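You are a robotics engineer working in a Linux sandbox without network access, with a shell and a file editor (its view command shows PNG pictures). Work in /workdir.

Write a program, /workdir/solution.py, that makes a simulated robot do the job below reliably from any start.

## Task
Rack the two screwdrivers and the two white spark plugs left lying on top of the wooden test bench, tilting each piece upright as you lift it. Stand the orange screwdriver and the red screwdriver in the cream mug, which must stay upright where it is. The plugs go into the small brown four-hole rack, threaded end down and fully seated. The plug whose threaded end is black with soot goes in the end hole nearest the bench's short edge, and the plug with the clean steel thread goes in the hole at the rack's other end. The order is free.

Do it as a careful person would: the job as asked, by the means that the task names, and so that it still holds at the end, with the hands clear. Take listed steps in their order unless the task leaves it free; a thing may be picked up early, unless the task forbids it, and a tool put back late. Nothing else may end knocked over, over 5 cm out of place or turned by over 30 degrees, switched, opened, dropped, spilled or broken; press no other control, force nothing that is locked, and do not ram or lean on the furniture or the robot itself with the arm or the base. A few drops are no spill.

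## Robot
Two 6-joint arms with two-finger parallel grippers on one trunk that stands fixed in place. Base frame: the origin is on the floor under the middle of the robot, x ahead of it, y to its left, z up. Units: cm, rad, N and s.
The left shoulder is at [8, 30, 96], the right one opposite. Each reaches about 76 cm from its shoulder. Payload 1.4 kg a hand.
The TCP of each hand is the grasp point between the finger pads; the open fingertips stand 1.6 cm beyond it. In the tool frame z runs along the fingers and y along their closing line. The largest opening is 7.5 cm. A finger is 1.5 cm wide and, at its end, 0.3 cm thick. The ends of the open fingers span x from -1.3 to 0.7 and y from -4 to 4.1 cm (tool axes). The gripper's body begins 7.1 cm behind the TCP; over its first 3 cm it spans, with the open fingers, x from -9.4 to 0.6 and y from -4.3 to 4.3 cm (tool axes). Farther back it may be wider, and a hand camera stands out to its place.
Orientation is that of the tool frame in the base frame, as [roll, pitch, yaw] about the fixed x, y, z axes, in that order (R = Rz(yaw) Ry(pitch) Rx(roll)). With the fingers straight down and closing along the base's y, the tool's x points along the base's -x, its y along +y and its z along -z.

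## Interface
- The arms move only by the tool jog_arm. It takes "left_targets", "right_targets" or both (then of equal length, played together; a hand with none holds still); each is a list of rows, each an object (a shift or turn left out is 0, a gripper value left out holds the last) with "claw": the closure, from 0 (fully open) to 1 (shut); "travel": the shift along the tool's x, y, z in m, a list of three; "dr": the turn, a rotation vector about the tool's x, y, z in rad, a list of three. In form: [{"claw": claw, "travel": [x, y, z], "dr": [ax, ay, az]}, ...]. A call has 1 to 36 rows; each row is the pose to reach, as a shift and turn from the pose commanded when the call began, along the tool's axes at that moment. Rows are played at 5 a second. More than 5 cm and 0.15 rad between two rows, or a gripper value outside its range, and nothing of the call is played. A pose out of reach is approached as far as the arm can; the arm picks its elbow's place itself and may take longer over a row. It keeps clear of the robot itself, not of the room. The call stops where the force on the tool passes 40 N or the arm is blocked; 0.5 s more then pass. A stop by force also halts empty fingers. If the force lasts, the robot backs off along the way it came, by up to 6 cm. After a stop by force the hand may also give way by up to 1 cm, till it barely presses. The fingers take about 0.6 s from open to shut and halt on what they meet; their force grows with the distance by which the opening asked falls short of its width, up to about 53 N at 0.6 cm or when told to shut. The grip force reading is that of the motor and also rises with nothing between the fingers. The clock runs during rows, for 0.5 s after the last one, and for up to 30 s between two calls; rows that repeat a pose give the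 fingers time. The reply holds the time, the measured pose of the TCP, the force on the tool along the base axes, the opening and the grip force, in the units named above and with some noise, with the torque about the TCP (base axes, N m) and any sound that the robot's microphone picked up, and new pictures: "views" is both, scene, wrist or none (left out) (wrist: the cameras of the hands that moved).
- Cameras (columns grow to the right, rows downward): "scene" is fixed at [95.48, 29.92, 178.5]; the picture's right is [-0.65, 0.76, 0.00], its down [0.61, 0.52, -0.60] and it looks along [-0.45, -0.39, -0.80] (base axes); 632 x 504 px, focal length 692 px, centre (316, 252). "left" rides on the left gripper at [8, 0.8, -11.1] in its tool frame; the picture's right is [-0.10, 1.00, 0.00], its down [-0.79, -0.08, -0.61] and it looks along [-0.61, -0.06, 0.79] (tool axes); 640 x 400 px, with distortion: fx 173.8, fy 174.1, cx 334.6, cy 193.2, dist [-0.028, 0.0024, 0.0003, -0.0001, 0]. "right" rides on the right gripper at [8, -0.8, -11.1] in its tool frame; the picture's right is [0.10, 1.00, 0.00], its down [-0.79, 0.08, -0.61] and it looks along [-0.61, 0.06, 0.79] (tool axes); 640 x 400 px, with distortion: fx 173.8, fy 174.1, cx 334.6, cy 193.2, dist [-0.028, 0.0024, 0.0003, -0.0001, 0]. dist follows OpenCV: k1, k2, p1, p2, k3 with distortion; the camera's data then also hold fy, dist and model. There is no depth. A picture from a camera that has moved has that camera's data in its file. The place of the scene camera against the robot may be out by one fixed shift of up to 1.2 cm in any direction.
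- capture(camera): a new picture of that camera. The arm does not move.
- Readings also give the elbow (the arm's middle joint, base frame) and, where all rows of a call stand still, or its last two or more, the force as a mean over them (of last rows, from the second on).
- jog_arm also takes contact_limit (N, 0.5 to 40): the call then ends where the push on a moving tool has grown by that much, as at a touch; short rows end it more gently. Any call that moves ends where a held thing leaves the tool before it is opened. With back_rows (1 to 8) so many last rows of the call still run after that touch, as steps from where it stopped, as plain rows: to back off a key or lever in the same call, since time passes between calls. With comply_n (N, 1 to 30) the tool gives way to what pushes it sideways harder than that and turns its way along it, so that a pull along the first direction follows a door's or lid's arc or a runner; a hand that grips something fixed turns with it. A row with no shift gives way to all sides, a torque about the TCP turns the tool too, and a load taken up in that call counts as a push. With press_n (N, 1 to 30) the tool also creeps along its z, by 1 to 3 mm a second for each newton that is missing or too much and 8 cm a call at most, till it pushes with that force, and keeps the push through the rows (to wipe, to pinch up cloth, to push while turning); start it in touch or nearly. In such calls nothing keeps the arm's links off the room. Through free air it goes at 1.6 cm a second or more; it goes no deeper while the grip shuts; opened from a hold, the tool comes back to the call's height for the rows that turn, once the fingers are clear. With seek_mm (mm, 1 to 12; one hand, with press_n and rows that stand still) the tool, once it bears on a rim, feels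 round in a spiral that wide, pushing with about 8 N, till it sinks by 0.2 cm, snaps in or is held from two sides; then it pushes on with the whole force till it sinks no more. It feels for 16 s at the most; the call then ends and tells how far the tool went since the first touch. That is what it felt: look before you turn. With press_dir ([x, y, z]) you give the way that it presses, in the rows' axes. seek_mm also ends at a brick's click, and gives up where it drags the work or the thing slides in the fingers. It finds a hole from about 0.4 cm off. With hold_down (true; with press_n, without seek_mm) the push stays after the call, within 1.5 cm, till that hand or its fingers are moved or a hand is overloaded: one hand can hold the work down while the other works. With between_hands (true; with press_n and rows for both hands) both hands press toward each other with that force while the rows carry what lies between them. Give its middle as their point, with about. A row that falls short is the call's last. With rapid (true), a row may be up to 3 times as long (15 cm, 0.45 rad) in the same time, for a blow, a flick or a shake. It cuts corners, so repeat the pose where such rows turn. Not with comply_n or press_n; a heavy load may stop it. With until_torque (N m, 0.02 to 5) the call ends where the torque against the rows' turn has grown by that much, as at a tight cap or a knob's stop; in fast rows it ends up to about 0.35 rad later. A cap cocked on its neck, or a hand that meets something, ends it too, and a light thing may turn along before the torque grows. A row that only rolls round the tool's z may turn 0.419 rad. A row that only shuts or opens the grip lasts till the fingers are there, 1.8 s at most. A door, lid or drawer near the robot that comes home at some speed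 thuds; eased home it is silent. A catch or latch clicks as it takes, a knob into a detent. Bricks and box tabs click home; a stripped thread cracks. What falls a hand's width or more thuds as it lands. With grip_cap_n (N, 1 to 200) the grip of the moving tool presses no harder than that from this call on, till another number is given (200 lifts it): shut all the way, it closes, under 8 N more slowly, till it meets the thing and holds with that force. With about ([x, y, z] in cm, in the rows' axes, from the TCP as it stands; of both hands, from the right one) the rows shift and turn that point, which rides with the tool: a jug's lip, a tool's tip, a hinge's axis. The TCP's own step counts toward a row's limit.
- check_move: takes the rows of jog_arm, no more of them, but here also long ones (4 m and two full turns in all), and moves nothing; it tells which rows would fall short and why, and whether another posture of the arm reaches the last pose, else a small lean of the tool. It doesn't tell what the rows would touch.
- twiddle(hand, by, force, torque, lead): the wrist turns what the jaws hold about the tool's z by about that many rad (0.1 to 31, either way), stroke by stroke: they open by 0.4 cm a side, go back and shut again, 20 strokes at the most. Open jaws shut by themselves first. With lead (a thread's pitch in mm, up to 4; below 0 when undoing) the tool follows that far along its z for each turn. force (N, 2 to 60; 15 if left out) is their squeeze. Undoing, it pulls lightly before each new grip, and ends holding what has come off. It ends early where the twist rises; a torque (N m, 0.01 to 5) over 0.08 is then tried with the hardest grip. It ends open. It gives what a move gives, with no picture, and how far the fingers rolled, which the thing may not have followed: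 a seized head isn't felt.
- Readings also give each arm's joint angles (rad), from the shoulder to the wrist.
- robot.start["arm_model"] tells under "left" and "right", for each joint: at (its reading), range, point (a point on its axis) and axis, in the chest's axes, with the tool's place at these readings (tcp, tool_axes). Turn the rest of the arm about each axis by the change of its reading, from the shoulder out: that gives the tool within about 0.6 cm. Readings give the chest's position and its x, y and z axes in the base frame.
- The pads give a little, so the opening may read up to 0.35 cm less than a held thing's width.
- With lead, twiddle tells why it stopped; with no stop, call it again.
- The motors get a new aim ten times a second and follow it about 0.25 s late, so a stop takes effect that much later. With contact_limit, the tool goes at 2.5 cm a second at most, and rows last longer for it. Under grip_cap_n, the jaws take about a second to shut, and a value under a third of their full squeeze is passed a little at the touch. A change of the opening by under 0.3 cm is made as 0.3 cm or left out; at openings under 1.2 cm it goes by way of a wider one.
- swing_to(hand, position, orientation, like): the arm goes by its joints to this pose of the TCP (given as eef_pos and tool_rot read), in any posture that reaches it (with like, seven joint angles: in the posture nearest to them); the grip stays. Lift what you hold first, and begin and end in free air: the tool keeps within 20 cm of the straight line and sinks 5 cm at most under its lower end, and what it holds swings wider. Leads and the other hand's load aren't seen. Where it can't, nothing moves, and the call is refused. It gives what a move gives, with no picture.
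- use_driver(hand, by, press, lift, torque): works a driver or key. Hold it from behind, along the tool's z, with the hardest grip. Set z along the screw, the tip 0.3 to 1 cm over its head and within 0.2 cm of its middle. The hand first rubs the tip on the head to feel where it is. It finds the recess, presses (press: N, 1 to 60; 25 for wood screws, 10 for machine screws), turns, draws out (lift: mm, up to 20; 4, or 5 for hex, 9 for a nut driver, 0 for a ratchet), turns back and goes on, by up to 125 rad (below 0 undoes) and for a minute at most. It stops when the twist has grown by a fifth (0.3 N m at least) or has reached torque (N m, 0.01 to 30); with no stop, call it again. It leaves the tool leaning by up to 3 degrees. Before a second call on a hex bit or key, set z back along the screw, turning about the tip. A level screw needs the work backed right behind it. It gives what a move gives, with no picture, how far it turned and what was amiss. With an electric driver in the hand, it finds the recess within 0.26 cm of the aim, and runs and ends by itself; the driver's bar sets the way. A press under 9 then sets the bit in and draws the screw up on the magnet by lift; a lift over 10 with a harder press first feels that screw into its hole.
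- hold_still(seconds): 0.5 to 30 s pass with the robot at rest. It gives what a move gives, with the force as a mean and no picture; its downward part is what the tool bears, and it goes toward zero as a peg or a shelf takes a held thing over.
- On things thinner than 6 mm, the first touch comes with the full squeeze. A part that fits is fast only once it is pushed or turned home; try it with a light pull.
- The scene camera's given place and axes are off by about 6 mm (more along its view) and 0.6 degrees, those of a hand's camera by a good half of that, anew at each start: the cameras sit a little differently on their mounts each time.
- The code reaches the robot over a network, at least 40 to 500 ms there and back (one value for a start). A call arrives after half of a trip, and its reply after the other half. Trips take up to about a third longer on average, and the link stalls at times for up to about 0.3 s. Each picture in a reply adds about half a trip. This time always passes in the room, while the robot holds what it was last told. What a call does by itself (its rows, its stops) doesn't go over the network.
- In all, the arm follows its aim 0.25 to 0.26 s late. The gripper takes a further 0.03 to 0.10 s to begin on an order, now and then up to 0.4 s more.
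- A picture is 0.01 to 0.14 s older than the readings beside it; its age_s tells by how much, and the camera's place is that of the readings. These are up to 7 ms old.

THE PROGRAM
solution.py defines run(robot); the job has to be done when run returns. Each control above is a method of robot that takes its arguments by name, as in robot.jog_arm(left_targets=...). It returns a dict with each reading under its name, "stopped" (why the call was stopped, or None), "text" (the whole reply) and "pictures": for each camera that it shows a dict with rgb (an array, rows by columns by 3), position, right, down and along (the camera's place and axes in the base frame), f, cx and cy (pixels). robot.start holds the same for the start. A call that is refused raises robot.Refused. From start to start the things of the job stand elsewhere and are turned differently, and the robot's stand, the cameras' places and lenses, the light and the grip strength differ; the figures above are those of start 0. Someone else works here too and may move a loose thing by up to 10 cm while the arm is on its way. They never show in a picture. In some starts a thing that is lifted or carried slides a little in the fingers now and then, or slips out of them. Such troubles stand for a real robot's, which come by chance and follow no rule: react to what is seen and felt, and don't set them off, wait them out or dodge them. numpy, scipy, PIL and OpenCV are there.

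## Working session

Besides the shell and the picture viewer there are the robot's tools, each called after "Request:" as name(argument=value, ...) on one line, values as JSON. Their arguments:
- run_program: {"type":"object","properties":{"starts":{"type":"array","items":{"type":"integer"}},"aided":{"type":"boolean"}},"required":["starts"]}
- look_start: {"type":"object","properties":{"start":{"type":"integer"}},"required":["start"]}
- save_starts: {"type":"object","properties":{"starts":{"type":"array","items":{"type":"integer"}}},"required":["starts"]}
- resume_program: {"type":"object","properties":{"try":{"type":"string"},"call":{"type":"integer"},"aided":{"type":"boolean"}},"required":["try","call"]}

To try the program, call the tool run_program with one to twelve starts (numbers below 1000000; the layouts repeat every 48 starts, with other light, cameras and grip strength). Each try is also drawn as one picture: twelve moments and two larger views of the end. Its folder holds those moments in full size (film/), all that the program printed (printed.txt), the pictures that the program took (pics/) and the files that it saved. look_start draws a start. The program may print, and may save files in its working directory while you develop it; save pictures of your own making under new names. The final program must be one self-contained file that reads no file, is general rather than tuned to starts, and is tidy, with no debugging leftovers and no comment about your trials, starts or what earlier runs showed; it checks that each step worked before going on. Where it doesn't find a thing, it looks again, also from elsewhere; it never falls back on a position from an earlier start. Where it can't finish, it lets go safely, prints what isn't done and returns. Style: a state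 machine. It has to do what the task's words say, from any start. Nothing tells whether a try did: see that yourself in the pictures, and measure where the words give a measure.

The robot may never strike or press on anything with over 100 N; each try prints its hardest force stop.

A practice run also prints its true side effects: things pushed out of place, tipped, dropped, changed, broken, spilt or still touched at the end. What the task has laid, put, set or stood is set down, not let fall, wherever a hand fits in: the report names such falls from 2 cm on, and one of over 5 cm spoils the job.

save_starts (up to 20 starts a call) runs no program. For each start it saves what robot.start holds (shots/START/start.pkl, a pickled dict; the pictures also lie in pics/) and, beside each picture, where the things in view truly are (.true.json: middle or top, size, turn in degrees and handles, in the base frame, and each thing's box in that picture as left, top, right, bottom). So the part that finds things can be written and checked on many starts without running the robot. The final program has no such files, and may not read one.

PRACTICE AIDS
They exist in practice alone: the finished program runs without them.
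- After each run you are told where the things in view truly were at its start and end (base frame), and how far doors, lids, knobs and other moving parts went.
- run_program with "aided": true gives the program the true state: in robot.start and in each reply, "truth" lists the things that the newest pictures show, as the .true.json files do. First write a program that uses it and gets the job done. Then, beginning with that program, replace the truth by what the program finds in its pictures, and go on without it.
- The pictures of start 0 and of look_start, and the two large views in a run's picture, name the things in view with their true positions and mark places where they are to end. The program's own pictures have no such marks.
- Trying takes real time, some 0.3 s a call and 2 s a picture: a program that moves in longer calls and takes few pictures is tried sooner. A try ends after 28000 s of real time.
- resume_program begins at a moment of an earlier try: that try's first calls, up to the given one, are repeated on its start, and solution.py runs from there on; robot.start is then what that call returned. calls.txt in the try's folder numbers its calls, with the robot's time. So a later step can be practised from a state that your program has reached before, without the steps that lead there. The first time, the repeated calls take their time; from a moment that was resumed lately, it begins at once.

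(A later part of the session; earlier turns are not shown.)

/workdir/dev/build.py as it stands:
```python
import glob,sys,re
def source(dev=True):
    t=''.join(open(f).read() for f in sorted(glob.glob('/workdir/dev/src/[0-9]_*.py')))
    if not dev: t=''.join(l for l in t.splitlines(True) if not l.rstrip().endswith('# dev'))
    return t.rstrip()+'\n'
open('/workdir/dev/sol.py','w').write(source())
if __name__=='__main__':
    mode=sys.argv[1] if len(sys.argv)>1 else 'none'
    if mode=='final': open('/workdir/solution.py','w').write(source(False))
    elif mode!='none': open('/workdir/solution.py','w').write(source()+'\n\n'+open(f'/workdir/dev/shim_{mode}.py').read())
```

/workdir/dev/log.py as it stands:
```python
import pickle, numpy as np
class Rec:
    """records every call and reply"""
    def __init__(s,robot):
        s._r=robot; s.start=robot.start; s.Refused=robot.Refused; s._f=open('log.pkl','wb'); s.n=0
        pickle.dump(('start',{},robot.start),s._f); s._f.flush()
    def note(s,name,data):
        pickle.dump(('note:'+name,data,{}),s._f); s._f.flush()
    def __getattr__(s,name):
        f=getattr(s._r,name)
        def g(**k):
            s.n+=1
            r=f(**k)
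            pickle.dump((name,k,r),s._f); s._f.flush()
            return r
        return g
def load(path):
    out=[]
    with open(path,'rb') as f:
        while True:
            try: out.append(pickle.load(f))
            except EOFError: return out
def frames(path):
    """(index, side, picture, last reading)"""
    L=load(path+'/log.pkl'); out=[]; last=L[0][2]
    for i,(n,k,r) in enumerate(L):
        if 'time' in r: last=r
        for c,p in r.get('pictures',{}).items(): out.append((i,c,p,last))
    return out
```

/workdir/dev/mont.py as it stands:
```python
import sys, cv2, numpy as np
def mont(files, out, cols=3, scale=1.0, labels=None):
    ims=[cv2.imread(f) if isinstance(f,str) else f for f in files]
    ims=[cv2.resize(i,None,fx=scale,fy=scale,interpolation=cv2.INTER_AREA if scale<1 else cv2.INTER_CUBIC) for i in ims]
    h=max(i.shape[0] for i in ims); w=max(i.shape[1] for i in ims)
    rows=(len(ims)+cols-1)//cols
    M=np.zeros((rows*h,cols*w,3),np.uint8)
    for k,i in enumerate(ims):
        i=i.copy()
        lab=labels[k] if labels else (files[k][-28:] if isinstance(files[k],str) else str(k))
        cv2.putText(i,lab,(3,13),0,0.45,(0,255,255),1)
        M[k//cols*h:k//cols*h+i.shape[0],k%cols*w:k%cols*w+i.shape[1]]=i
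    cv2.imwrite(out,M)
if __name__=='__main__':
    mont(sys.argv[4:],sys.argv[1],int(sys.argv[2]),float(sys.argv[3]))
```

View /workdir/runs/015_start32/film.png

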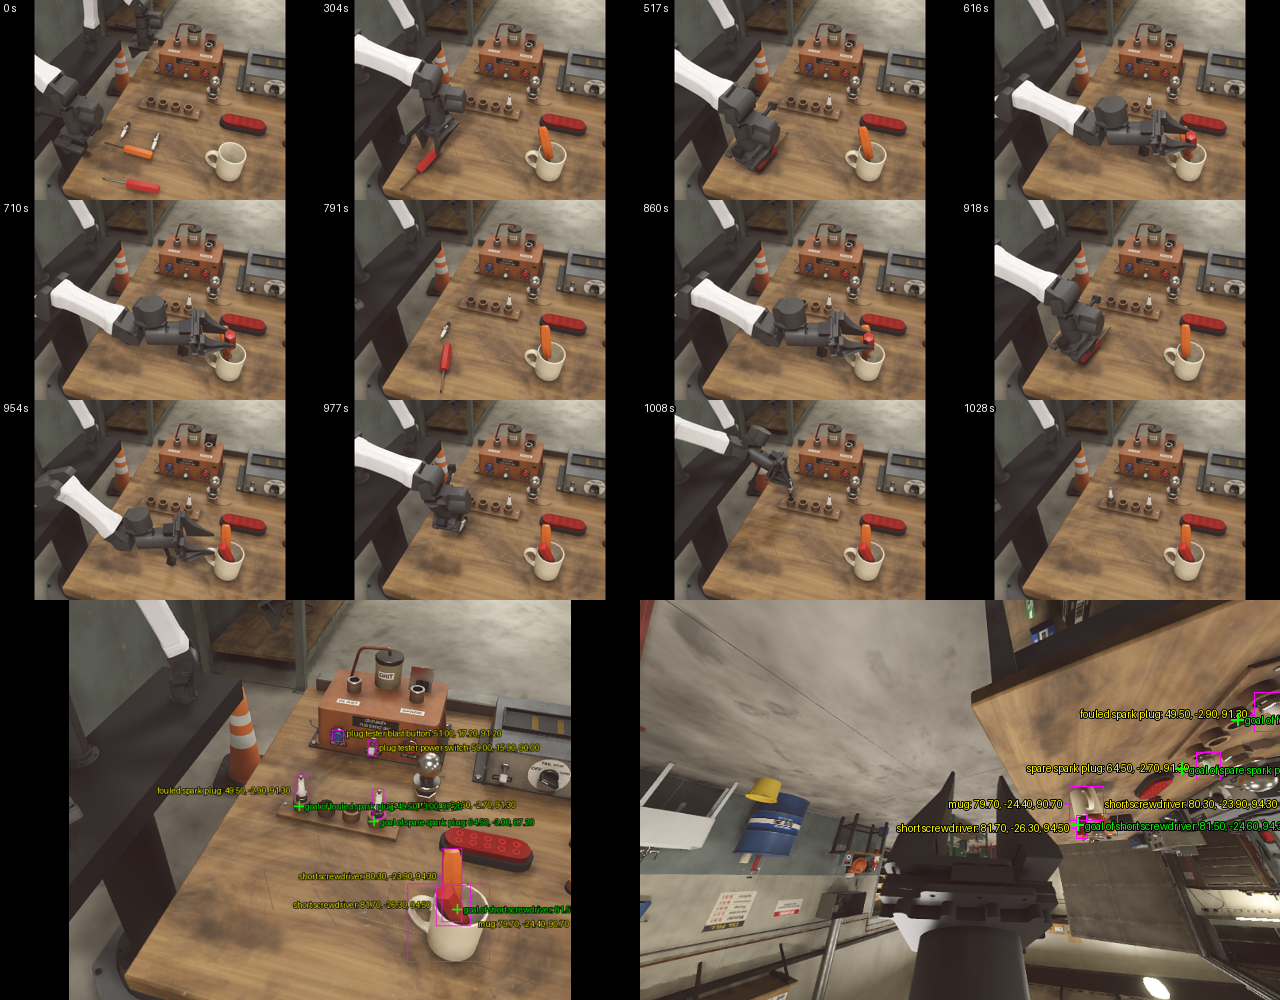

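```bash
cd /workdir/runs/015_start32; sed -n '/^258 /,/^296 /p' notes.txt | cut -c1-190 | grep -v settle; cat ../../dev/an.py; ls pics | head -5; ls snap | head
```

```text
258 width 2.90
260 bench True [0.79 28.73] [-0.    0.11  0.03] [ 0.    0.1  -0.09]
260 held [-0.2   0.02 -0.04] 0.28
260 mug [ 82.82 -24.21  95.5 ] [0.85 0.05 0.95]
260 cpu 127.66 [[ora [ 84.2 -24.9  86.5] True] [red [ 53.4 -43.5  91.7] False] [cle [65.  -2.6 87.2] True] [soo [ 45.6 -14.7  87. ] False]]
260 STATE carry red screwdriver right
260 setdown True 14.75 [ 83.42 -21.96  87.3 ] [-0.11 -0.41  0.91]
262 STATE align red screwdriver right
263 bench False [0.79 28.73] [-0.    0.11  0.03] [ 0.    0.1  -0.09]
263 held [ 0.   0.2 -0. ] 0.20
263 mug [ 82.83 -24.2   95.5 ] [0.82 0.09 0.92]
263 cpu 128.87 [[ora [ 84.2 -24.9  86.5] True] [red [ 82.  -26.  100.7] False] [cle [65.  -2.6 87.2] True] [soo [ 45.6 -14.7  87. ] False]]
263 off [-0.29  0.27  3.88]
265 bench False [0.79 28.73] [-0.    0.11  0.03] [ 0.    0.1  -0.09]
265 held [-0.21  0.22 -0.01] 0.30
265 mug [ 82.85 -24.22  95.5 ] [0.83 0.29 0.99]
265 cpu 130.15 [[ora [ 84.2 -24.9  86.5] True] [red [ 82.3 -26.1  97. ] False] [cle [65.  -2.6 87.2] True] [soo [ 45.6 -14.7  87. ] False]]
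265 off [0.03 0.18 0.09]
265 STATE lower red screwdriver right
266 sunk [-0.81 -3.01  6.69] [-0.06 -0.29 -0.1 ]
267 sunk [-0.4  -1.51  3.35] [ 0.23 -0.35  0.01]
268 sunk [-0. -0.  0.] [ 0.25 -0.52  0.91]
269 sunk [-0. -0.  0.] [ 0.47 -0.53  0.9 ]
270 sunk [0.3 0.  0. ] [ 0.19 -0.55  0.9 ]
270 short [ 0.49 -0.55  0.9 ]
271 STATE align red screwdriver right
272 bench False [0.79 28.73] [-0.    0.11  0.03] [ 0.    0.1  -0.09]
272 held [-0.09  0.22  0.01] 0.24
272 mug [ 82.9  -24.26  95.5 ] [0.87 0.21 0.97]
272 cpu 131.59 [[ora [ 84.2 -24.9  86.5] True] [red [ 82.4 -26.   96. ] False] [cle [65.  -2.6 87.2] True] [soo [ 45.6 -14.7  87. ] False]]
272 off [ 0.01  0.28 -0.82]
274 bench False [0.79 28.73] [-0.    0.11  0.03] [ 0.    0.1  -0.09]
274 held [-0.11  0.17  0.01] 0.20
274 mug [ 82.86 -24.2   95.5 ] [0.90 0.14 1.00]
274 cpu 132.75 [[ora [ 84.2 -24.9  86.5] True] [red [ 82.4 -26.3  96.9] False] [cle [65.  -2.6 87.2] True] [soo [ 45.6 -14.7  87. ] False]]
274 off [ 0.05 -0.01  0.04]
274 STATE lower red screwdriver right
275 sunk [-0.81 -3.01  6.69] [-0.05 -0.01  0.13]
276 sunk [-0.4  -1.51  3.35] [ 0.12 -0.44  0.2 ]
277 sunk [-0. -0.  0.] [ 0.39 -0.61  0.77]
278 sunk [-0. -0.  0.] [ 0.38 -0.45  0.97]
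279 sunk [0.3 0.  0. ] [ 0.18 -0.63  0.87]
279 short [ 0.48 -0.63  0.87]
280 STATE align red screwdriver right
281 bench False [0.79 28.73] [-0.    0.11  0.03] [ 0.    0.1  -0.09]
281 held [-0.17  0.21 -0.01] 0.27
281 mug [ 82.81 -24.2   95.5 ] [0.89 0.23 0.99]
281 cpu 133.99 [[ora [ 84.2 -24.9  86.5] True] [red [ 82.3 -26.3  96.7] False] [cle [65.  -2.6 87.2] True] [soo [ 45.6 -14.7  87. ] False]]
281 off [ 0.07  0.01 -0.14]
281 STATE lower red screwdriver right
282 sunk [-0.81 -3.01  6.69] [-0.01 -0.08  0.19]
283 sunk [-0.4  -1.51  3.35] [ 0.07 -0.45  0.08]
284 sunk [-0. -0.  0.] [ 0.4  -0.69  0.75]
285 sunk [-0. -0.  0.] [ 0.46 -0.52  1.05]
286 sunk [0.3 0.  0. ] [ 0.15 -0.53  0.82]
286 short [ 0.45 -0.53  0.82]
287 STATE carry red screwdriver right
287 setdown False 32.81 [ 53.61 -15.41  87.4 ] [-0.26 -0.97  0.  ]
289 STATE align red screwdriver right
290 bench True [0.82 23.76] [-0.05 -0.09 -0.01] [ 0.03 -0.05  0.01]
290 held [-0.19  0.03 -0.03] 0.25
290 mug [ 82.72 -24.2   95.5 ] [0.84 0.08 0.94]
290 cpu 135.92 [[ora [ 84.2 -24.9  86.5] True] [red [ 53.7 -15.5  94.3] False] [cle [65.  -2.6 87.2] True] [soo [ 45.6 -14.7  87. ] False]]
290 off [ 0.09 -0.11  2.43]
292 bench True [0.82 21.98] [ 0.02 -0.01 -0.04] [-0.   -0.02  0.04]
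292 held [-0.06  0.11 -0.05] 0.17
292 mug [ 82.72 -24.2   95.5 ] [0.84 0.14 0.94]
292 cpu 136.87 [[ora [ 84.2 -24.9  86.5] True] [red [ 53.6 -15.5  91.6] False] [cle [65.  -2.6 87.2] True] [soo [ 45.6 -14.7  87. ] False]]
292 off [-0.03 -0.14 -0.27]
292 STATE lower red screwdriver right
293 sunk [0.   0.   3.15] [-0.16  0.04 -0.18]
294 sunk [0.   0.   1.57] [-0.01 -0.24  0.07]
295 sunk [0. 0. 0.] [ 0.08  0.02 -0.  ]
295 short [ 0.08  0.02 -0.  ]
295 STATE release red screwdriver right
299 bench True [0.80 22.77] [0.05 0.07 0.03] [-0.01  0.04 -0.03]
299 mug [ 82.72 -24.2   95.5 ] [0.84 0.08 0.94]
299 0 [[[53.80 -15.40 87.30] 1.22] [[47.40 -38.40 87.30] 0.40] [[53.00 -18.30 87.30] 0.65] [[47.40 -38.40 87.30] 0.40] [[47.20 -39.00 87.30] 0.41] [[47.40 -38.40 87.30] 0.40] [[53.80 -15.40 
299 cpu 138.58 [[ora [ 84.2 -24.9  86.5] True] [red [ 53.8 -15.4  87.3] False] [cle [65.  -2.6 87.2] True] [soo [ 45.6 -14.7  87. ] False]]
299 STATE look red screwdriver right
302 mug [ 82.72 -24.2   95.5 ] [0.84 0.94]
302 1 [[[83.70 -25.40 86.40] 1.05] [[83.20 -22.70 87.10] 0.82] [[78.10 -0.40 87.30] 0.48] [[78.20 -0.40 87.30] 0.51] [[77.90 -0.50 87.30] 0.49]]
302 0 [[[53.90 -15.40 87.30] 1.19] [[47.60 -38.50 87.30] 0.52] [[53.90 -15.40 87.30] 1.03] [[47.60 -38.50 87.30] 0.53] [[47.50 -38.50 87.30] 0.52]]
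302 2 [[[65.00 -2.60 87.20] 1.48] [[45.60 -14.70 87.00] 1.50] [[98.70 15.30 86.00] 0.50] [[64.00 8.00 87.00] 0.76] [[64.90 -1.60 87.00] 0.95] [[46.30 -23.50 87.00] 0.81] [[63.70 6.60 87.00] 
302 shades [-1.13 None]
302 cpu 140.31 [[ora [ 83.7 -25.4  86.4] True] [red [ 53.9 -15.4  87.3] False] [cle [65.  -2.6 87.2] True] [soo [ 45.6 -14.7  87. ] False]]
302 STATE choose red screwdriver right
302 grasp red screwdriver right 10.55 [ 1.   -0.   -0.03] [-0.48 -0.   13.24] 5.20
302 STATE approach red screwdriver right
305 bench True [0.79 23.29] [-0.07 -0.11 -0.11] [ 0.05 -0.1   0.07]
305 mug [ 82.72 -24.2   95.5 ] [0.84 0.11 0.94]
305 0 [[[53.70 -15.40 87.30] 1.33] [[47.60 -38.50 87.30] 0.42] [[53.70 -15.40 87.30] 1.18] [[47.60 -38.50 87.30] 0.42] [[47.40 -38.40 87.30] 0.43] [[47.60 -38.50 87.30] 0.42] [[53.70 -15.60 
305 cpu 142.36 [[ora [ 83.7 -25.4  86.4] True] [red [ 53.7 -15.4  87.3] False] [cle [65.  -2.6 87.2] True] [soo [ 45.6 -14.7  87. ] False]]
307 bench True [0.80 21.58] [0.09 0.05 0.03] [ 0.    0.05 -0.01]
307 mug [ 82.72 -24.2   95.5 ] [0.84 0.10 0.94]
307 0 [[[53.80 -15.40 87.30] 1.16] [[53.80 -15.40 87.30] 1.02]]
307 cpu 144.18 [[ora [ 83.7 -25.4  86.4] True] [red [ 53.8 -15.4  87.3] False] [cle [65.  -2.6 87.2] True] [soo [ 45.6 -14.7  87. ] False]]
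307 STATE grip red screwdriver right
309 width 2.90
311 bench True [0.81 22.33] [0.03 0.14 0.  ] [-0.02 -0.01 -0.07]
311 held [-0.05  0.18  0.05] 0.19
311 mug [ 82.72 -24.2   95.5 ] [0.85 0.16 0.95]
311 cpu 145.25 [[ora [ 83.7 -25.4  86.4] True] [red [ 53.9 -15.4  91.9] False] [cle [65.  -2.6 87.2] True] [soo [ 45.6 -14.7  87. ] False]]
311 STATE carry red screwdriver right
311 setdown True 11.19 [ 83.32 -21.96  87.3 ] [-0.11 -0.41  0.91]
313 STATE align red screwdriver right
314 bench False [0.81 22.33] [0.03 0.14 0.  ] [-0.02 -0.01 -0.07]
314 held [-0.19  0.17  0.02] 0.25
314 mug [ 82.74 -24.21  95.5 ] [0.80 0.11 0.90]
314 cpu 146.40 [[ora [ 83.7 -25.4  86.4] True] [red [ 82.  -26.2 100.7] False] [cle [65.  -2.6 87.2] True] [soo [ 45.6 -14.7  87. ] False]]
314 off [-0.15  0.06  3.81]
316 bench False [0.81 22.33] [0.03 0.14 0.  ] [-0.02 -0.01 -0.07]
316 held [-0.24  0.16  0.09] 0.29
316 mug [ 82.76 -24.22  95.5 ] [0.88 0.17 0.98]
316 cpu 147.53 [[ora [ 83.7 -25.4  86.4] True] [red [ 82.2 -26.3  97.2] False] [cle [65.  -2.6 87.2] True] [soo [ 45.6 -14.7  87. ] False]]
316 off [-0.  -0.   0.3]
316 STATE lower red screwdriver right
317 sunk [-0.81 -3.01  6.69] [-0.02  0.06  0.4 ]
318 sunk [-0.4  -1.51  3.35] [ 0.11 -0.52  0.11]
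319 sunk [-0. -0.  0.] [ 0.36 -0.6   0.71]
320 sunk [-0. -0.  0.] [ 0.29 -0.44  0.76]
321 sunk [0.3 0.  0. ] [ 0.23 -0.38  1.04]
321 short [ 0.53 -0.38  1.04]
322 STATE align red screwdriver right
323 bench False [0.81 22.33] [0.03 0.14 0.  ] [-0.02 -0.01 -0.07]
323 held [-0.02  0.21  0.15] 0.25
323 mug [ 82.71 -24.22  95.5 ] [0.89 0.20 0.99]
323 cpu 148.58 [[ora [ 83.7 -25.4  86.4] True] [red [ 82.2 -26.4  96.8] False] [cle [65.  -2.6 87.2] True] [soo [ 45.6 -14.7  87. ] False]]
323 off [ 0.09 -0.08 -0.05]
323 STATE lower red screwdriver right
324 sunk [-0.81 -3.01  6.69] [-0.04 -0.02  0.46]
325 sunk [-0.4  -1.51  3.35] [ 0.06 -0.47  0.13]
326 sunk [-0. -0.  0.] [ 0.45 -0.44  1.15]
327 sunk [-0. -0.  0.] [ 0.49 -0.4   1.16]
328 sunk [0.3 0.  0. ] [ 0.12 -0.49  0.89]
328 short [ 0.42 -0.49  0.89]
329 STATE align red screwdriver right
330 bench False [0.81 22.33] [0.03 0.14 0.  ] [-0.02 -0.01 -0.07]
330 held [-0.03  0.19  0.13] 0.23
330 mug [ 82.69 -24.2   95.5 ] [0.90 0.22 1.01]
330 cpu 149.68 [[ora [ 83.7 -25.4  86.4] True] [red [ 82.1 -26.3  96.9] False] [cle [65.  -2.6 87.2] True] [soo [ 45.6 -14.7  87. ] False]]
330 off [-0.01 -0.04  0.01]
330 STATE lower red screwdriver right
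331 sunk [-0.81 -3.01  6.69] [ 0.01 -0.05  0.61]
332 sunk [-0.4  -1.51  3.35] [ 0.19 -0.28  0.2 ]
333 sunk [-0. -0.  0.] [ 0.35 -0.63  0.93]
334 sunk [-0. -0.  0.] [ 0.43 -0.51  0.72]
335 sunk [0.3 0.  0. ] [ 0.08 -0.58  0.76]
335 short [ 0.38 -0.58  0.76]
336 STATE carry red screwdriver right
336 setdown False 19.47 [ 53.61 -41.09  87.4 ] [-0.26  0.97  0.  ]
338 STATE align red screwdriver right
339 bench True [0.79 30.89] [-0.02 -0.1  -0.21] [-0.05 -0.04  0.02]
339 held [-0.14  0.06  0.05] 0.16
339 mug [ 82.6  -24.17  95.5 ] [0.88 0.08 0.98]
339 cpu 151.55 [[ora [ 83.7 -25.4  86.4] True] [red [ 53.4 -41.1  94.3] False] [cle [65.  -2.6 87.2] True] [soo [ 45.6 -14.7  87. ] False]]
339 off [-0.21 -0.    2.41]
342 bench True [0.79 29.54] [-0.11  0.01  0.01] [0.01 0.02 0.  ]
342 held [-0.24  0.05  0.02] 0.24
342 mug [ 82.59 -24.17  95.5 ] [0.88 0.05 0.98]
342 cpu 152.47 [[ora [ 83.7 -25.4  86.4] True] [red [ 53.4 -41.1  91.9] False] [cle [65.  -2.6 87.2] True] [soo [ 45.6 -14.7  87. ] False]]
342 off [-0.22 -0.06  0.02]
342 STATE lower red screwdriver right
343 sunk [0.   0.   3.15] [0.23 0.1  0.09]
344 sunk [0.   0.   1.57] [-0.09 -0.04 -0.17]
345 sunk [0. 0. 0.] [-0.03  0.11  0.08]
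345 short [-0.03  0.11  0.08]
345 STATE release red screwdriver right
349 bench True [0.78 29.88] [-0.1   0.04 -0.07] [ 0.   -0.03 -0.01]
349 mug [ 82.59 -24.17  95.5 ] [0.88 0.06 0.98]
349 0 [[[53.60 -40.80 87.30] 1.31] [[47.10 -17.80 87.30] 0.55] [[47.10 -18.60 87.30] 0.44] [[53.60 -41.00 87.30] 1.10] [[79.60 -24.40 86.90] 0.44] [[47.40 -18.30 87.30] 0.53] [[47.20 -17.90 
349 cpu 154.32 [[ora [ 83.7 -25.4  86.4] True] [red [ 53.6 -40.8  87.3] False] [cle [65.  -2.6 87.2] True] [soo [ 45.6 -14.7  87. ] False]]
349 STATE look red screwdriver right
352 mug [ 82.6  -24.16  95.5 ] [0.88 0.98]
352 1 [[[83.10 -25.80 86.40] 1.02] [[82.70 -22.40 87.20] 0.81]]
352 0 [[[53.70 -41.00 87.30] 1.38] [[47.50 -18.20 87.30] 0.54] [[47.30 -18.70 87.30] 0.57] [[47.30 -18.60 87.30] 0.57] [[53.70 -41.10 87.30] 1.22]]
352 2 [[[65.00 -2.60 87.20] 1.48] [[45.60 -14.70 87.00] 1.51] [[98.70 15.30 86.00] 0.49] [[63.40 8.00 87.00] 0.64] [[64.90 -1.60 87.00] 0.94] [[46.40 -24.30 87.00] 0.79] [[63.60 6.90 87.00] 
352 shades [-1.12 None]
352 cpu 155.91 [[ora [ 83.1 -25.8  86.4] True] [red [ 53.7 -41.   87.3] False] [cle [65.  -2.6 87.2] True] [soo [ 45.6 -14.7  87. ] False]]
352 STATE choose red screwdriver right
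352 grasp red screwdriver right 9.60 [ 1.    0.   -0.03] [-0.48  0.   13.24] 5.20
352 STATE approach red screwdriver right
355 bench True [0.76 30.66] [ 0.03 -0.04 -0.01] [-0.   -0.01  0.03]
355 mug [ 82.6  -24.17  95.5 ] [0.88 0.14 0.98]
355 0 [[[53.60 -40.80 87.30] 1.33] [[47.30 -17.90 87.30] 0.56] [[47.10 -18.60 87.30] 0.46] [[47.10 -18.50 87.30] 0.45] [[53.60 -41.00 87.30] 1.11] [[47.30 -17.90 87.30] 0.54] [[53.60 -40.80 
355 cpu 158.02 [[ora [ 83.1 -25.8  86.4] True] [red [ 53.6 -40.8  87.3] False] [cle [65.  -2.6 87.2] True] [soo [ 45.6 -14.7  87. ] False]]
357 bench True [0.78 29.33] [-0.08  0.   -0.03] [-0.02 -0.03  0.04]
357 mug [ 82.6  -24.16  95.5 ] [0.88 0.05 0.98]
357 0 [[[53.60 -40.80 87.30] 1.30] [[47.20 -17.90 87.30] 0.50] [[47.40 -17.90 87.30] 0.75] [[47.40 -18.40 87.30] 0.48] [[53.60 -40.80 87.30] 1.16] [[47.30 -17.90 87.30] 0.54] [[47.40 -18.40 
357 cpu 159.52 [[ora [ 83.1 -25.8  86.4] True] [red [ 53.6 -40.8  87.3] False] [cle [65.  -2.6 87.2] True] [soo [ 45.6 -14.7  87. ] False]]
357 STATE grip red screwdriver right
359 width 2.90
361 bench True [0.78 29.41] [ 0.02  0.   -0.01] [ 0.02  0.04 -0.05]
361 held [-0.38  0.04 -0.18] 0.49
361 mug [ 82.6  -24.17  95.5 ] [0.87 0.04 0.98]
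361 cpu 160.58 [[ora [ 83.1 -25.8  86.4] True] [red [ 53.8 -40.7  92. ] False] [cle [65.  -2.6 87.2] True] [soo [ 45.6 -14.7  87. ] False]]
361 STATE carry red screwdriver right
361 setdown True 9.98 [ 83.2  -21.92  87.3 ] [-0.11 -0.41  0.91]
363 STATE align red screwdriver right
364 bench False [0.78 29.41] [ 0.02  0.   -0.01] [ 0.02  0.04 -0.05]
364 held [ 0.05  0.24 -0.09] 0.25
364 mug [ 82.59 -24.17  95.5 ] [0.84 0.16 0.94]
364 cpu 161.80 [[ora [ 83.1 -25.8  86.4] True] [red [ 81.8 -26.2 100.5] False] [cle [65.  -2.6 87.2] True] [soo [ 45.6 -14.7  87. ] False]]
364 off [-0.27  0.02  3.61]
367 bench False [0.78 29.41] [ 0.02  0.   -0.01] [ 0.02  0.04 -0.05]
367 held [-0.21  0.24 -0.17] 0.35
367 mug [ 82.62 -24.19  95.5 ] [0.89 0.20 0.99]
367 cpu 162.86 [[ora [ 83.1 -25.8  86.4] True] [red [ 82.  -26.2  96.5] False] [cle [65.  -2.6 87.2] True] [soo [ 45.6 -14.7  87. ] False]]
367 off [-0.07  0.09 -0.4 ]
367 STATE lower red screwdriver right
368 sunk [-0.81 -3.01  6.69] [-0.14 -0.06  0.16]
369 sunk [-0.4  -1.51  3.35] [ 0.01 -0.27 -0.29]
370 sunk [-0. -0.  0.] [ 0.53 -0.65  0.83]
371 sunk [-0. -0.  0.] [ 0.41 -0.52  0.88]
372 sunk [0.3 0.  0. ] [ 0.13 -0.6   0.73]
372 short [ 0.43 -0.6   0.73]
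373 STATE align red screwdriver right
374 bench False [0.78 29.41] [ 0.02  0.   -0.01] [ 0.02  0.04 -0.05]
374 held [ 0.07  0.25 -0.11] 0.28
374 mug [ 82.51 -24.26  95.5 ] [0.88 0.19 0.98]
374 cpu 164.07 [[ora [ 83.1 -25.8  86.4] True] [red [ 82.2 -26.2  96.2] False] [cle [65.  -2.6 87.2] True] [soo [ 45.6 -14.7  87. ] False]]
374 off [ 0.24  0.08 -0.62]
376 bench False [0.78 29.41] [ 0.02  0.   -0.01] [ 0.02  0.04 -0.05]
376 held [-0.11  0.21 -0.1 ] 0.25
376 mug [ 82.51 -24.24  95.5 ] [0.90 0.18 1.01]
376 cpu 165.21 [[ora [ 83.1 -25.8  86.4] True] [red [ 81.8 -26.5  96.4] False] [cle [65.  -2.6 87.2] True] [soo [ 45.6 -14.7  87. ] False]]
376 off [-0.12 -0.22 -0.43]
376 STATE lower red screwdriver right
377 sunk [-0.81 -3.01  6.69] [0.04 0.04 0.1 ]
378 sunk [-0.4  -1.51  3.35] [ 0.05 -0.35  0.15]
379 sunk [-0. -0.  0.] [ 0.31 -0.68  0.63]
380 sunk [-0. -0.  0.] [ 0.41 -0.51  0.95]
381 sunk [0.3 0.  0. ] [ 0.1  -0.52  0.7 ]
381 short [ 0.4  -0.52  0.7 ]
382 STATE align red screwdriver right
383 bench False [0.78 29.41] [ 0.02  0.   -0.01] [ 0.02  0.04 -0.05]
383 held [ 0.08 -0.16 -0.89] 0.91
383 mug [ 82.41 -24.23  95.5 ] [0.90 0.20 1.00]
383 cpu 166.33 [[ora [ 83.1 -25.8  86.4] True] [red [ 81.9 -26.3  96.4] False] [cle [65.  -2.6 87.2] True] [soo [ 45.6 -14.7  87. ] False]]
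383 off [ 0.04  0.03 -0.5 ]
383 STATE lower red screwdriver right
384 sunk [-0.81 -3.01  6.69] [-0.1  -0.02  0.17]
385 sunk [-0.4  -1.51  3.35] [ 0.13 -0.22  0.11]
386 sunk [-0. -0.  0.] [ 0.34 -0.69  0.74]
387 sunk [-0. -0.  0.] [ 0.48 -0.56  0.73]
388 sunk [0.3 0.  0. ] [-0.   -0.52  0.76]
388 short [ 0.3  -0.52  0.76]
389 STATE carry red screwdriver right
389 setdown False 18.14 [ 53.61 -15.41  87.4 ] [-0.26 -0.97  0.  ]
391 STATE align red screwdriver right
392 bench True [0.81 23.08] [ 0.01 -0.02 -0.12] [ 0.01 -0.08  0.06]
392 held [ 0.07  0.16 -0.11] 0.20
392 mug [ 82.24 -24.17  95.5 ] [0.85 0.06 0.95]
392 cpu 168.89 [[ora [ 83.1 -25.8  86.4] True] [red [ 53.7 -15.5  94.1] False] [cle [65.  -2.6 87.2] True] [soo [ 45.6 -14.7  87. ] False]]
392 off [ 0.09 -0.14  2.24]
394 bench True [0.80 21.75] [-0.02 -0.05 -0.  ] [ 0.01 -0.02  0.02]
394 held [ 0.07  0.11 -0.12] 0.19
394 mug [ 82.24 -24.17  95.5 ] [0.86 0.15 0.96]
394 cpu 169.90 [[ora [ 83.1 -25.8  86.4] True] [red [ 53.7 -15.5  91.9] False] [cle [65.  -2.6 87.2] True] [soo [ 45.6 -14.7  87. ] False]]
394 off [ 0.06 -0.09  0.01]
394 STATE lower red screwdriver right
395 sunk [0.   0.   3.15] [ 0.07 -0.08  0.09]
396 sunk [0.   0.   1.57] [-0.    0.02  0.02]
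397 sunk [0. 0. 0.] [ 0.2  -0.08  0.18]
398 sunk [0. 0. 0.] [-0.01  0.04 -0.03]
398 short [-0.01  0.04 -0.03]
398 STATE release red screwdriver right
402 bench True [0.79 22.50] [0.06 0.07 0.1 ] [ 0.01  0.07 -0.07]
402 mug [ 82.24 -24.17  95.5 ] [0.86 0.01 0.96]
402 0 [[[53.70 -15.20 87.30] 1.24] [[47.40 -38.30 87.30] 0.40] [[53.10 -17.60 87.30] 0.75] [[47.40 -38.30 87.30] 0.40] [[47.50 -38.30 87.30] 0.42] [[53.70 -15.30 87.30] 1.10] [[47.40 -38.30 
402 cpu 171.72 [[ora [ 83.1 -25.8  86.4] True] [red [ 53.7 -15.2  87.3] False] [cle [65.  -2.6 87.2] True] [soo [ 45.6 -14.7  87. ] False]]
402 STATE look red screwdriver right
405 mug [ 82.24 -24.17  95.5 ] [0.86 0.96]
405 1 [[[82.70 -26.10 86.40] 1.02] [[82.30 -22.20 87.20] 0.80] [[82.10 -21.80 87.30] 0.43]]
405 0 [[[53.60 -15.20 87.30] 1.31] [[47.50 -38.40 87.30] 0.52] [[47.70 -38.50 87.30] 0.51] [[47.70 -38.50 87.30] 0.51] [[53.50 -15.60 87.30] 1.15]]
405 2 [[[65.00 -2.60 87.20] 1.48] [[45.60 -14.70 87.00] 1.50] [[98.70 15.30 86.00] 0.49] [[63.80 8.10 87.00] 0.74] [[64.90 -1.60 87.00] 0.94] [[46.40 -23.50 87.00] 0.81] [[63.80 6.60 87.00] 
405 shades [-1.13 None]
405 cpu 173.32 [[ora [ 82.7 -26.1  86.4] True] [red [ 53.6 -15.2  87.3] False] [cle [65.  -2.6 87.2] True] [soo [ 45.6 -14.7  87. ] False]]
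405 STATE choose red screwdriver right
405 grasp red screwdriver right 6.59 [ 1.    0.   -0.03] [-0.48  0.   13.24] 5.20
405 STATE approach red screwdriver right
408 bench True [0.78 23.09] [-0.04 -0.04 -0.18] [ 0.04 -0.1   0.06]
408 mug [ 82.24 -24.17  95.5 ] [0.86 0.08 0.96]
408 0 [[[53.70 -15.20 87.30] 1.33] [[47.50 -38.30 87.30] 0.42] [[53.80 -15.40 87.30] 1.15] [[47.50 -38.30 87.30] 0.42] [[47.30 -38.20 87.30] 0.43] [[85.00 -25.10 87.30] 0.41] [[47.50 -38.30 
408 cpu 175.13 [[ora [ 82.7 -26.1  86.4] True] [red [ 53.7 -15.2  87.3] False] [cle [65.  -2.6 87.2] True] [soo [ 45.6 -14.7  87. ] False]]
410 bench True [0.78 21.40] [ 0.05 -0.06  0.14] [-0.02  0.12  0.05]
410 mug [ 82.24 -24.17  95.5 ] [0.86 0.13 0.96]
410 0 [[[53.70 -15.20 87.30] 1.19] [[47.50 -37.70 87.30] 0.45] [[53.70 -15.00 87.30] 0.93] [[53.70 -15.20 87.30] 1.05]]
410 cpu 176.83 [[ora [ 82.7 -26.1  86.4] True] [red [ 53.7 -15.2  87.3] False] [cle [65.  -2.6 87.2] True] [soo [ 45.6 -14.7  87. ] False]]
410 STATE grip red screwdriver right
412 width 2.90
414 bench True [0.80 21.93] [0.07 0.06 0.07] [ 0.    0.1  -0.06]
414 held [-0.01  0.25 -0.  ] 0.25
414 mug [ 82.24 -24.17  95.5 ] [0.85 0.12 0.95]
414 cpu 177.85 [[ora [ 82.7 -26.1  86.4] True] [red [ 53.5 -15.3  91.7] False] [cle [65.  -2.6 87.2] True] [soo [ 45.6 -14.7  87. ] False]]
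414 STATE carry red screwdriver right
414 setdown True 6.86 [ 84.07 -23.56  87.3 ] [-0.17 -0.24  0.96]
416 STATE align red screwdriver right
417 bench False [0.80 21.93] [0.07 0.06 0.07] [ 0.    0.1  -0.06]
417 held [ 0.03  0.09 -0.07] 0.12
417 mug [ 82.24 -24.18  95.5 ] [0.87 0.07 0.97]
417 cpu 178.99 [[ora [ 82.7 -26.1  86.4] True] [red [ 82.3 -26.3 100.7] False] [cle [65.  -2.6 87.2] True] [soo [ 45.6 -14.7  87. ] False]]
417 off [-0.1  -0.28  3.78]
419 bench False [0.80 21.93] [0.07 0.06 0.07] [ 0.    0.1  -0.06]
419 held [-0.08  0.11 -0.25] 0.28
419 mug [ 82.24 -24.18  95.5 ] [0.81 0.04 0.91]
419 cpu 180.18 [[ora [ 82.7 -26.1  86.4] True] [red [ 82.3 -26.1  96.8] False] [cle [65.  -2.6 87.2] True] [soo [ 45.6 -14.7  87. ] False]]
419 off [-0.11 -0.1  -0.15]
419 STATE lower red screwdriver right
420 sunk [-1.18 -1.69  6.74] [-0.12 -0.23 -0.01]
421 sunk [-0.59 -0.84  3.37] [ 0.14 -0.07  0.27]
422 sunk [-0. -0.  0.] [-0.13 -0.   -0.29]
422 short [-0.13 -0.   -0.29]
422 STATE release red screwdriver right
426 bench False [0.80 21.93] [0.07 0.06 0.07] [ 0.    0.1  -0.06]
426 mug [ 82.24 -24.21  95.5 ] [0.73 0.69 0.84]
426 0 [[[83.90 -23.80 86.70] 0.89] [[86.20 -26.10 87.60] 0.52] [[81.30 -24.20 86.90] 0.55]]
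426 cpu 181.47 [[ora [ 82.7 -26.1  86.4] True] [red [ 83.9 -23.8  86.7] True] [cle [65.  -2.6 87.2] True] [soo [ 45.6 -14.7  87. ] False]]
426 STATE look red screwdriver right
429 mug [ 82.26 -24.19  95.5 ] [0.78 0.83]
429 1 [[[82.50 -26.00 86.30] 0.94]]
429 0 [[[84.50 -23.40 87.00] 1.01] [[86.10 -24.90 87.40] 0.57]]
429 2 [[[65.00 -2.60 87.20] 1.48] [[45.60 -14.70 87.00] 1.51] [[98.70 15.30 86.00] 0.49] [[62.60 7.60 87.00] 0.68] [[64.90 -1.60 87.00] 0.94] [[46.40 -23.70 87.00] 0.74] [[63.70 6.60 87.00] 
429 shades [-1.13 None]
429 cpu 182.97 [[ora [ 82.5 -26.   86.3] True] [red [ 84.5 -23.4  87. ] True] [cle [65.  -2.6 87.2] True] [soo [ 45.6 -14.7  87. ] False]]
429 STATE choose red screwdriver right
429 grasp sooty plug right 0.00 [ 0.9   0.   -0.44] [-0.9   0.    5.87] 3.80
429 STATE approach sooty plug right
432 bench True [0.78 30.18] [-0.06  0.05 -0.15] [ 0.   -0.13 -0.03]
432 mug [ 82.24 -24.18  95.5 ] [0.78 0.73 0.87]
432 2 [[[65.00 -2.60 87.20] 1.35] [[98.70 15.30 86.00] 0.50] [[50.70 -10.10 87.00] 1.26] [[63.50 7.70 87.00] 0.71] [[64.90 -1.70 87.00] 0.77] [[51.40 -19.70 87.00] 0.66] [[64.80 -1.20 87.00]
432 shades [None -0.97]
432 cpu 187.16 [[ora [ 82.5 -26.   86.3] True] [red [ 84.5 -23.4  87. ] True] [cle [65.  -2.6 87.2] True] [soo [ 50.7 -10.1  87. ] False]]
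432 STATE choose sooty plug right
432 grasp sooty plug right 0.00 [ 0.9  -0.   -0.44] [-0.9   0.    5.87] 3.80
432 STATE approach sooty plug right
435 bench True [0.76 30.14] [-0.09  0.07 -0.05] [-0.   -0.03 -0.03]
435 mug [ 82.24 -24.18  95.5 ] [0.78 0.72 0.87]
435 2 [[[65.00 -2.60 87.20] 1.34] [[50.60 -10.00 87.00] 0.99] [[98.70 15.30 86.00] 0.49] [[92.20 15.60 86.00] 0.42] [[63.30 7.60 87.00] 0.53] [[64.90 -1.60 87.00] 0.50] [[50.50 -17.40 87.00]
435 shades [None -0.97]
435 cpu 190.98 [[ora [ 82.5 -26.   86.3] True] [red [ 84.5 -23.4  87. ] True] [cle [65.  -2.6 87.2] True] [soo [ 50.6 -10.   87. ] False]]
437 bench True [0.77 26.62] [ 0.02 -0.09 -0.01] [ 0.   -0.02  0.05]
437 mug [ 82.23 -24.19  95.5 ] [0.76 0.15 0.85]
437 2 [[[65.00 -2.60 87.20] 1.32] [[50.60 -10.10 87.00] 1.07] [[98.70 15.30 86.00] 0.50] [[92.10 15.00 86.00] 0.40] [[63.50 7.70 87.00] 0.66] [[64.80 -1.40 87.00] 0.64] [[64.70 -1.10 87.00] 
437 shades [None -0.85]
437 cpu 194.69 [[ora [ 82.5 -26.   86.3] True] [red [ 84.5 -23.4  87. ] True] [cle [65.  -2.6 87.2] True] [soo [ 50.6 -10.1  87. ] False]]
437 STATE grip sooty plug right
440 width 1.17
442 bench True [0.77 26.11] [-0.03  0.03  0.03] [-0.    0.06 -0.06]
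442 held [-0.19  0.01  0.15] 0.24
442 mug [ 82.27 -24.2   95.5 ] [0.78 0.15 0.88]
442 cpu 195.76 [[ora [ 82.5 -26.   86.3] True] [red [ 84.5 -23.4  87. ] True] [cle [65.  -2.6 87.2] True] [soo [ 50.5 -10.   91.6] False]]
442 STATE carry sooty plug right
442 setdown True 0.00 [50.02 -2.59 87.2 ] [0. 0. 1.]
444 STATE align sooty plug right
445 bench True [0.70 20.73] [-0.24 -0.06  0.18] [-0.07  0.04 -0.09]
445 held [0.01 0.01 0.04] 0.09
445 mug [ 82.27 -24.2   95.5 ] [0.79 0.14 0.89]
445 cpu 197.18 [[ora [ 82.5 -26.   86.3] True] [red [ 84.5 -23.4  87. ] True] [cle [65.  -2.6 87.2] True] [soo [50.2 -2.4 93.4] False]]
445 off [0.17 0.17 2.31]
447 bench True [0.72 21.66] [-0.23  0.05  0.05] [-0.05 -0.01 -0.12]
447 held [-0.03  0.03  0.07] 0.11
447 mug [ 82.27 -24.2   95.5 ] [0.79 0.13 0.89]
447 cpu 198.67 [[ora [ 82.5 -26.   86.3] True] [red [ 84.5 -23.4  87. ] True] [cle [65.  -2.6 87.2] True] [soo [50.  -2.6 91. ] False]]
447 off [-0.02  0.03 -0.05]
447 STATE lower sooty plug right
448 sunk [0.   0.   2.73] [-0.07 -0.02 -0.02]
449 sunk [0.   0.   1.36] [-0.07 -0.06 -0.29]
450 sunk [0. 0. 0.] [0.01 0.04 0.12]
450 short [0.01 0.04 0.12]
450 STATE release sooty plug right
454 bench True [0.72 21.40] [-0.07 -0.13 -0.03] [ 0.06 -0.   -0.07]
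454 mug [ 82.27 -24.2   95.5 ] [0.78 0.04 0.88]
454 2 [[[65.00 -2.60 87.20] 1.19] [[49.90 -2.60 87.20] 1.23] [[98.70 15.30 86.00] 0.49] [[46.40 7.20 87.00] 0.54] [[63.40 7.50 87.00] 0.48] [[64.90 -1.60 87.00] 0.56] [[49.60 -1.30 87.00] 0.
454 shades [None None]
454 cpu 201.59 [[ora [ 82.5 -26.   86.3] True] [red [ 84.5 -23.4  87. ] True] [cle [65.  -2.6 87.2] True] [soo [49.9 -2.6 87.2] True]]
454 STATE look sooty plug right
457 mug [ 82.27 -24.19  95.5 ] [0.79 0.89]
457 1 [[[82.40 -26.00 86.30] 1.01] [[81.80 -21.30 87.30] 0.41]]
457 0 [[[84.50 -23.40 87.10] 1.01] [[86.00 -24.70 87.40] 0.57]]
457 2 [[[65.00 -2.60 87.20] 1.47] [[49.90 -2.60 87.20] 1.40] [[98.70 15.30 86.00] 0.49] [[46.50 7.00 87.00] 0.93] [[63.50 7.70 87.00] 0.78] [[64.90 -1.60 87.00] 0.94] [[49.50 -1.30 87.00] 0.
457 shades [None None]
457 cpu 202.94 [[ora [ 82.4 -26.   86.3] True] [red [ 84.5 -23.4  87.1] True] [cle [65.  -2.6 87.2] True] [soo [49.9 -2.6 87.2] True]]
import sys,glob,os,cv2,numpy as np,pickle
sys.path.insert(0,'/workdir/dev')
import build
from sol import *
from log import load
from mont import mont
np.set_printoptions(suppress=True,linewidth=200,precision=2,legacy='1.25')
def rundir(r): return sorted(glob.glob('/workdir/runs/*%s'%r))[-1]
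def states(r):
    """call number -> (state note, last reply)"""
    L=load(rundir(r)+'/log.pkl'); n=0; out={}; calls={}
    for name,a,rep in L[1:]:
        if name=='note:state': out[n]=(a,last)
        elif not name.startswith('note'): n+=1; last=rep; calls[n]=(name,a,rep)
    return out,calls
def cams(st,rep):
    return [Camera(n,rep['pictures'][n]).at(p) for n,p,_ in st['views'] if n in rep.get('pictures',{})]
def crops(r,ns,piece=None,size=240,span=14,raw=False):
    S,_=states(r); ims=[];lab=[]
    for n in ns:
        st,rep=S[n]; name=piece or st['held']; pose=[p for k,p,_ in st['pieces'] if k.startswith(name)][0]
        mid=carry(pose,np.array([[0,0,4. if 'screw' not in [k for k,_,_ in st['pieces'] if k.startswith(name)][0] else 9.]]))[0]
        for c in cams(st,rep):
            px=c.project(mid); half=span/2*c.focal[0]/((mid-c.eye)@c.pose[:3,2])
            if raw: im=np.ascontiguousarray(c.rgb[...,::-1].astype(np.uint8)); k=1
            else: im=cv2.imread(rundir(r)+'/snap/%03d_%s.jpg'%(n,c.name)); k=2
            U,V=np.meshgrid(np.linspace(-half,half,size),np.linspace(-half,half,size))
            ims.append(cv2.remap(im,((np.dstack([U,V])+px)*k+(k-1)/2).astype(np.float32),None,cv2.INTER_CUBIC)); lab.append('%d %s'%(n,c.name))
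    return ims,lab
def vs_truth(r,ns=None,key='plug'):
    S,_=states(r)
    for n,(st,rep) in S.items():
        if ns and n not in ns: continue
        T=rep.get('truth',[])
        for k,p,pl in st['pieces']:
            if p is None or (st['held']!=k and not ns) or key not in k: continue
            c=carry(p,np.array([[0,0,4.1 if 'plug' in k else 8.5]]))[0]
            t=[t for t in T if 'centre' in t and ({'cle':'spare','soo':'fouled'}.get(k[:3],'screwdriver')) in t['name']]
            if t:
                t=min(t,key=lambda t:length(np.array(t['centre'])-c)); print(n,k[:6],'mine',c,'tilt %.0f'%np.degrees(np.arccos(p[2,2])),'| true-mine',np.array(t['centre'])-c,'tilt',t.get('tilt'),'size',t['size'],t.get('foot_top_z'))
000_left.json
000_left.png
000_right.json
000_right.png
000_scene.json
028_right.jpg
028_scene.jpg
029_scene.jpg
032_right.jpg
032_scene.jpg
034_right.jpg
034_scene.jpg
038_right.jpg
038_scene.jpg
040_right.jpg
```

```bash
cd /workdir/dev; cat shim_dev.py; cat t_replay.py; cat replay.py | head -60
```

```text
import sys as _sys, time as _time, traceback as _tb
_sys.path.insert(0, '/workdir/dev')
from log import Rec as _Rec
np.set_printoptions(suppress=True, linewidth=220, precision=2, legacy='1.25')
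_S = {'n': 0, 'rec': None, 'f': None, 't0': _time.process_time()}
def _fmt(a):
    if isinstance(a, (float, np.floating)): return '%.2f' % a
    if isinstance(a, (list, tuple)): return '[' + ' '.join(_fmt(x) for x in a) + ']'
    return str(a)
def note(*a):
    if _S['f'] is None: _S['f'] = open('notes.txt', 'w')
    _S['f'].write('%d ' % (_S['rec'].n if _S['rec'] else 0) + ' '.join(_fmt(x) for x in a) + '\n'); _S['f'].flush()
def snapshot(job, views):
    b = job.bench; ims = []
    for v in views[:2]:
        im = np.ascontiguousarray(np.clip(v.camera.rgb, 0, 255).astype(np.uint8)[..., ::-1]); k = 2
        im = cv2.resize(im, None, fx=k, fy=k, interpolation=cv2.INTER_CUBIC)
        def dots(P, col):
            for p in v.camera.project(P[v.camera.frames(P)]): cv2.circle(im, tuple(np.round(p * k + 0.5).astype(int)), 1, col, -1)
        ring = level(np.linspace(0, 6.283, 16))
        if b.rack is not None:
            for h in carry(b.rack, HOLES): dots(h + SLEEVE_BORE * ring, (255, 255, 0))
        if b.rim is not None:
            dots(b.rim + MUG_RADIUS * ring, (255, 0, 0)); dots(b.rim + np.outer([5, 6, 7], level(b.handle)) - 2 * UP, (255, 0, 0))
        for p in b.pieces:
            if p.pose is not None: dots(p.shape.outline(p.pose[None], v.camera.eye)[0][0], (255, 0, 255) if p.hole == 0 else (0, 255, 0))
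        ims.append(im)
    n = _S['rec'].n
    import os; os.makedirs('snap', exist_ok=True)
    for v, im in zip(views, ims): cv2.imwrite('snap/%03d_%s.jpg' % (n, v.camera.name), im, [cv2.IMWRITE_JPEG_QUALITY, 85])
    _S['rec'].note('state', {'rack': b.rack, 'rim': b.rim, 'handle': b.handle, 'held': b.held and b.held.name, 'hold': job.hold,
        'pieces': [(p.name, p.pose, p.placed) for p in b.pieces], 'wood': job.wood,
        'views': [(v.camera.name, v.camera.pose, v.blockers) for v in views]})
    note('cpu', _time.process_time() - _S['t0'], [(p.name[:3], None if p.pose is None else np.round(p.pose[:3, 3], 1), p.placed) for p in b.pieces])
def run(robot):
    _S['rec'] = _Rec(robot)
    try: Job(_S['rec']).run()
    except Exception: print(_tb.format_exc()[-900:])
from t_stand import *
def errs(b,T):
    out=[]
    for p in b.pieces:
        if p.pose is None: out.append('%s MISSING'%p.name[:3]); continue
        c=carry(p.pose,np.array([[0,0,4.1 if 'plug' in p.name else 8.5]]))[0]
        t=[t for t in T if 'centre' in t and ({'cle':'spare','soo':'fouled'}.get(p.name[:3],'screwdriver')) in t['name']]
        if not t: out.append('%s notruth'%p.name[:3]); continue
        e=min(length(np.array(x['centre'])-c) for x in t)
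        if e>2.0: out.append('%s ERR %.1f'%(p.name[:3],e))
    return out
for r in sys.argv[1:]:
    S,C=states(r); last=None; cnt=0
    for n,(st,rep) in S.items():
        if len(st['views'])!=1 or st['held']: continue
        T=rep['truth']
        key=str([np.round(t['centre']) for t in T if 'screw' in t['name']])
        if key==last: continue
        last=key; cnt+=1
        b=bench_of(st); views=views_of(st,rep)
        for i in (0,1):
            keep=b.pieces[i].pose,b.pieces[i].placed
            b.pieces[i].pose=None; b.pieces[i].placed=False
            b.update(views,[b.pieces[i]])
            e=[x for x in errs(b,T) if x[:3]==b.pieces[i].name[:3]]
            if e: print(r,n,e)
            b.pieces[i].pose,b.pieces[i].placed=keep
    print(r,cnt)
"""Replays the calibration of a logged run with the current code."""
from an import *
import sol
sol.note=lambda *a: None
def q_of(rep,side): return np.delete(np.array(rep[side+'_joint angles'],float),2)
def calibrate(r,upto,hook=None):
    L=load(rundir(r)+'/log.pkl'); start=L[0][2]
    calls=[e for e in L[1:] if not e[0].startswith('note')]
    cal=None; taken={'right':[],'left':[]}; frozen=False
    for n,(name,a,rep) in enumerate(calls,1):
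        if n>upto: break
        P=rep.get('pictures',{})
        if cal is None and 'scene' in P:
            cal=Calibration(Camera('scene',P['scene']),{s:camera_mount(start,s) for s in SIDES}); continue
        for s in SIDES:
            if s in P:
                c=Camera(s,P[s]); q=q_of(rep,s)
                if not frozen:
                    taken[s].append((c,q))
                    if len(taken[s])==5:
                        cal.see_fingers([c for c,_ in taken[s]])
                        for c,q in taken[s]: cal.see_bench(c,q)
                        if s=='left': cal.freeze_scene(); frozen=True
                else:
                    if hook: hook(n,cal,c,q,rep)
                    cal.see_bench(c,q)
    return cal,calls
```

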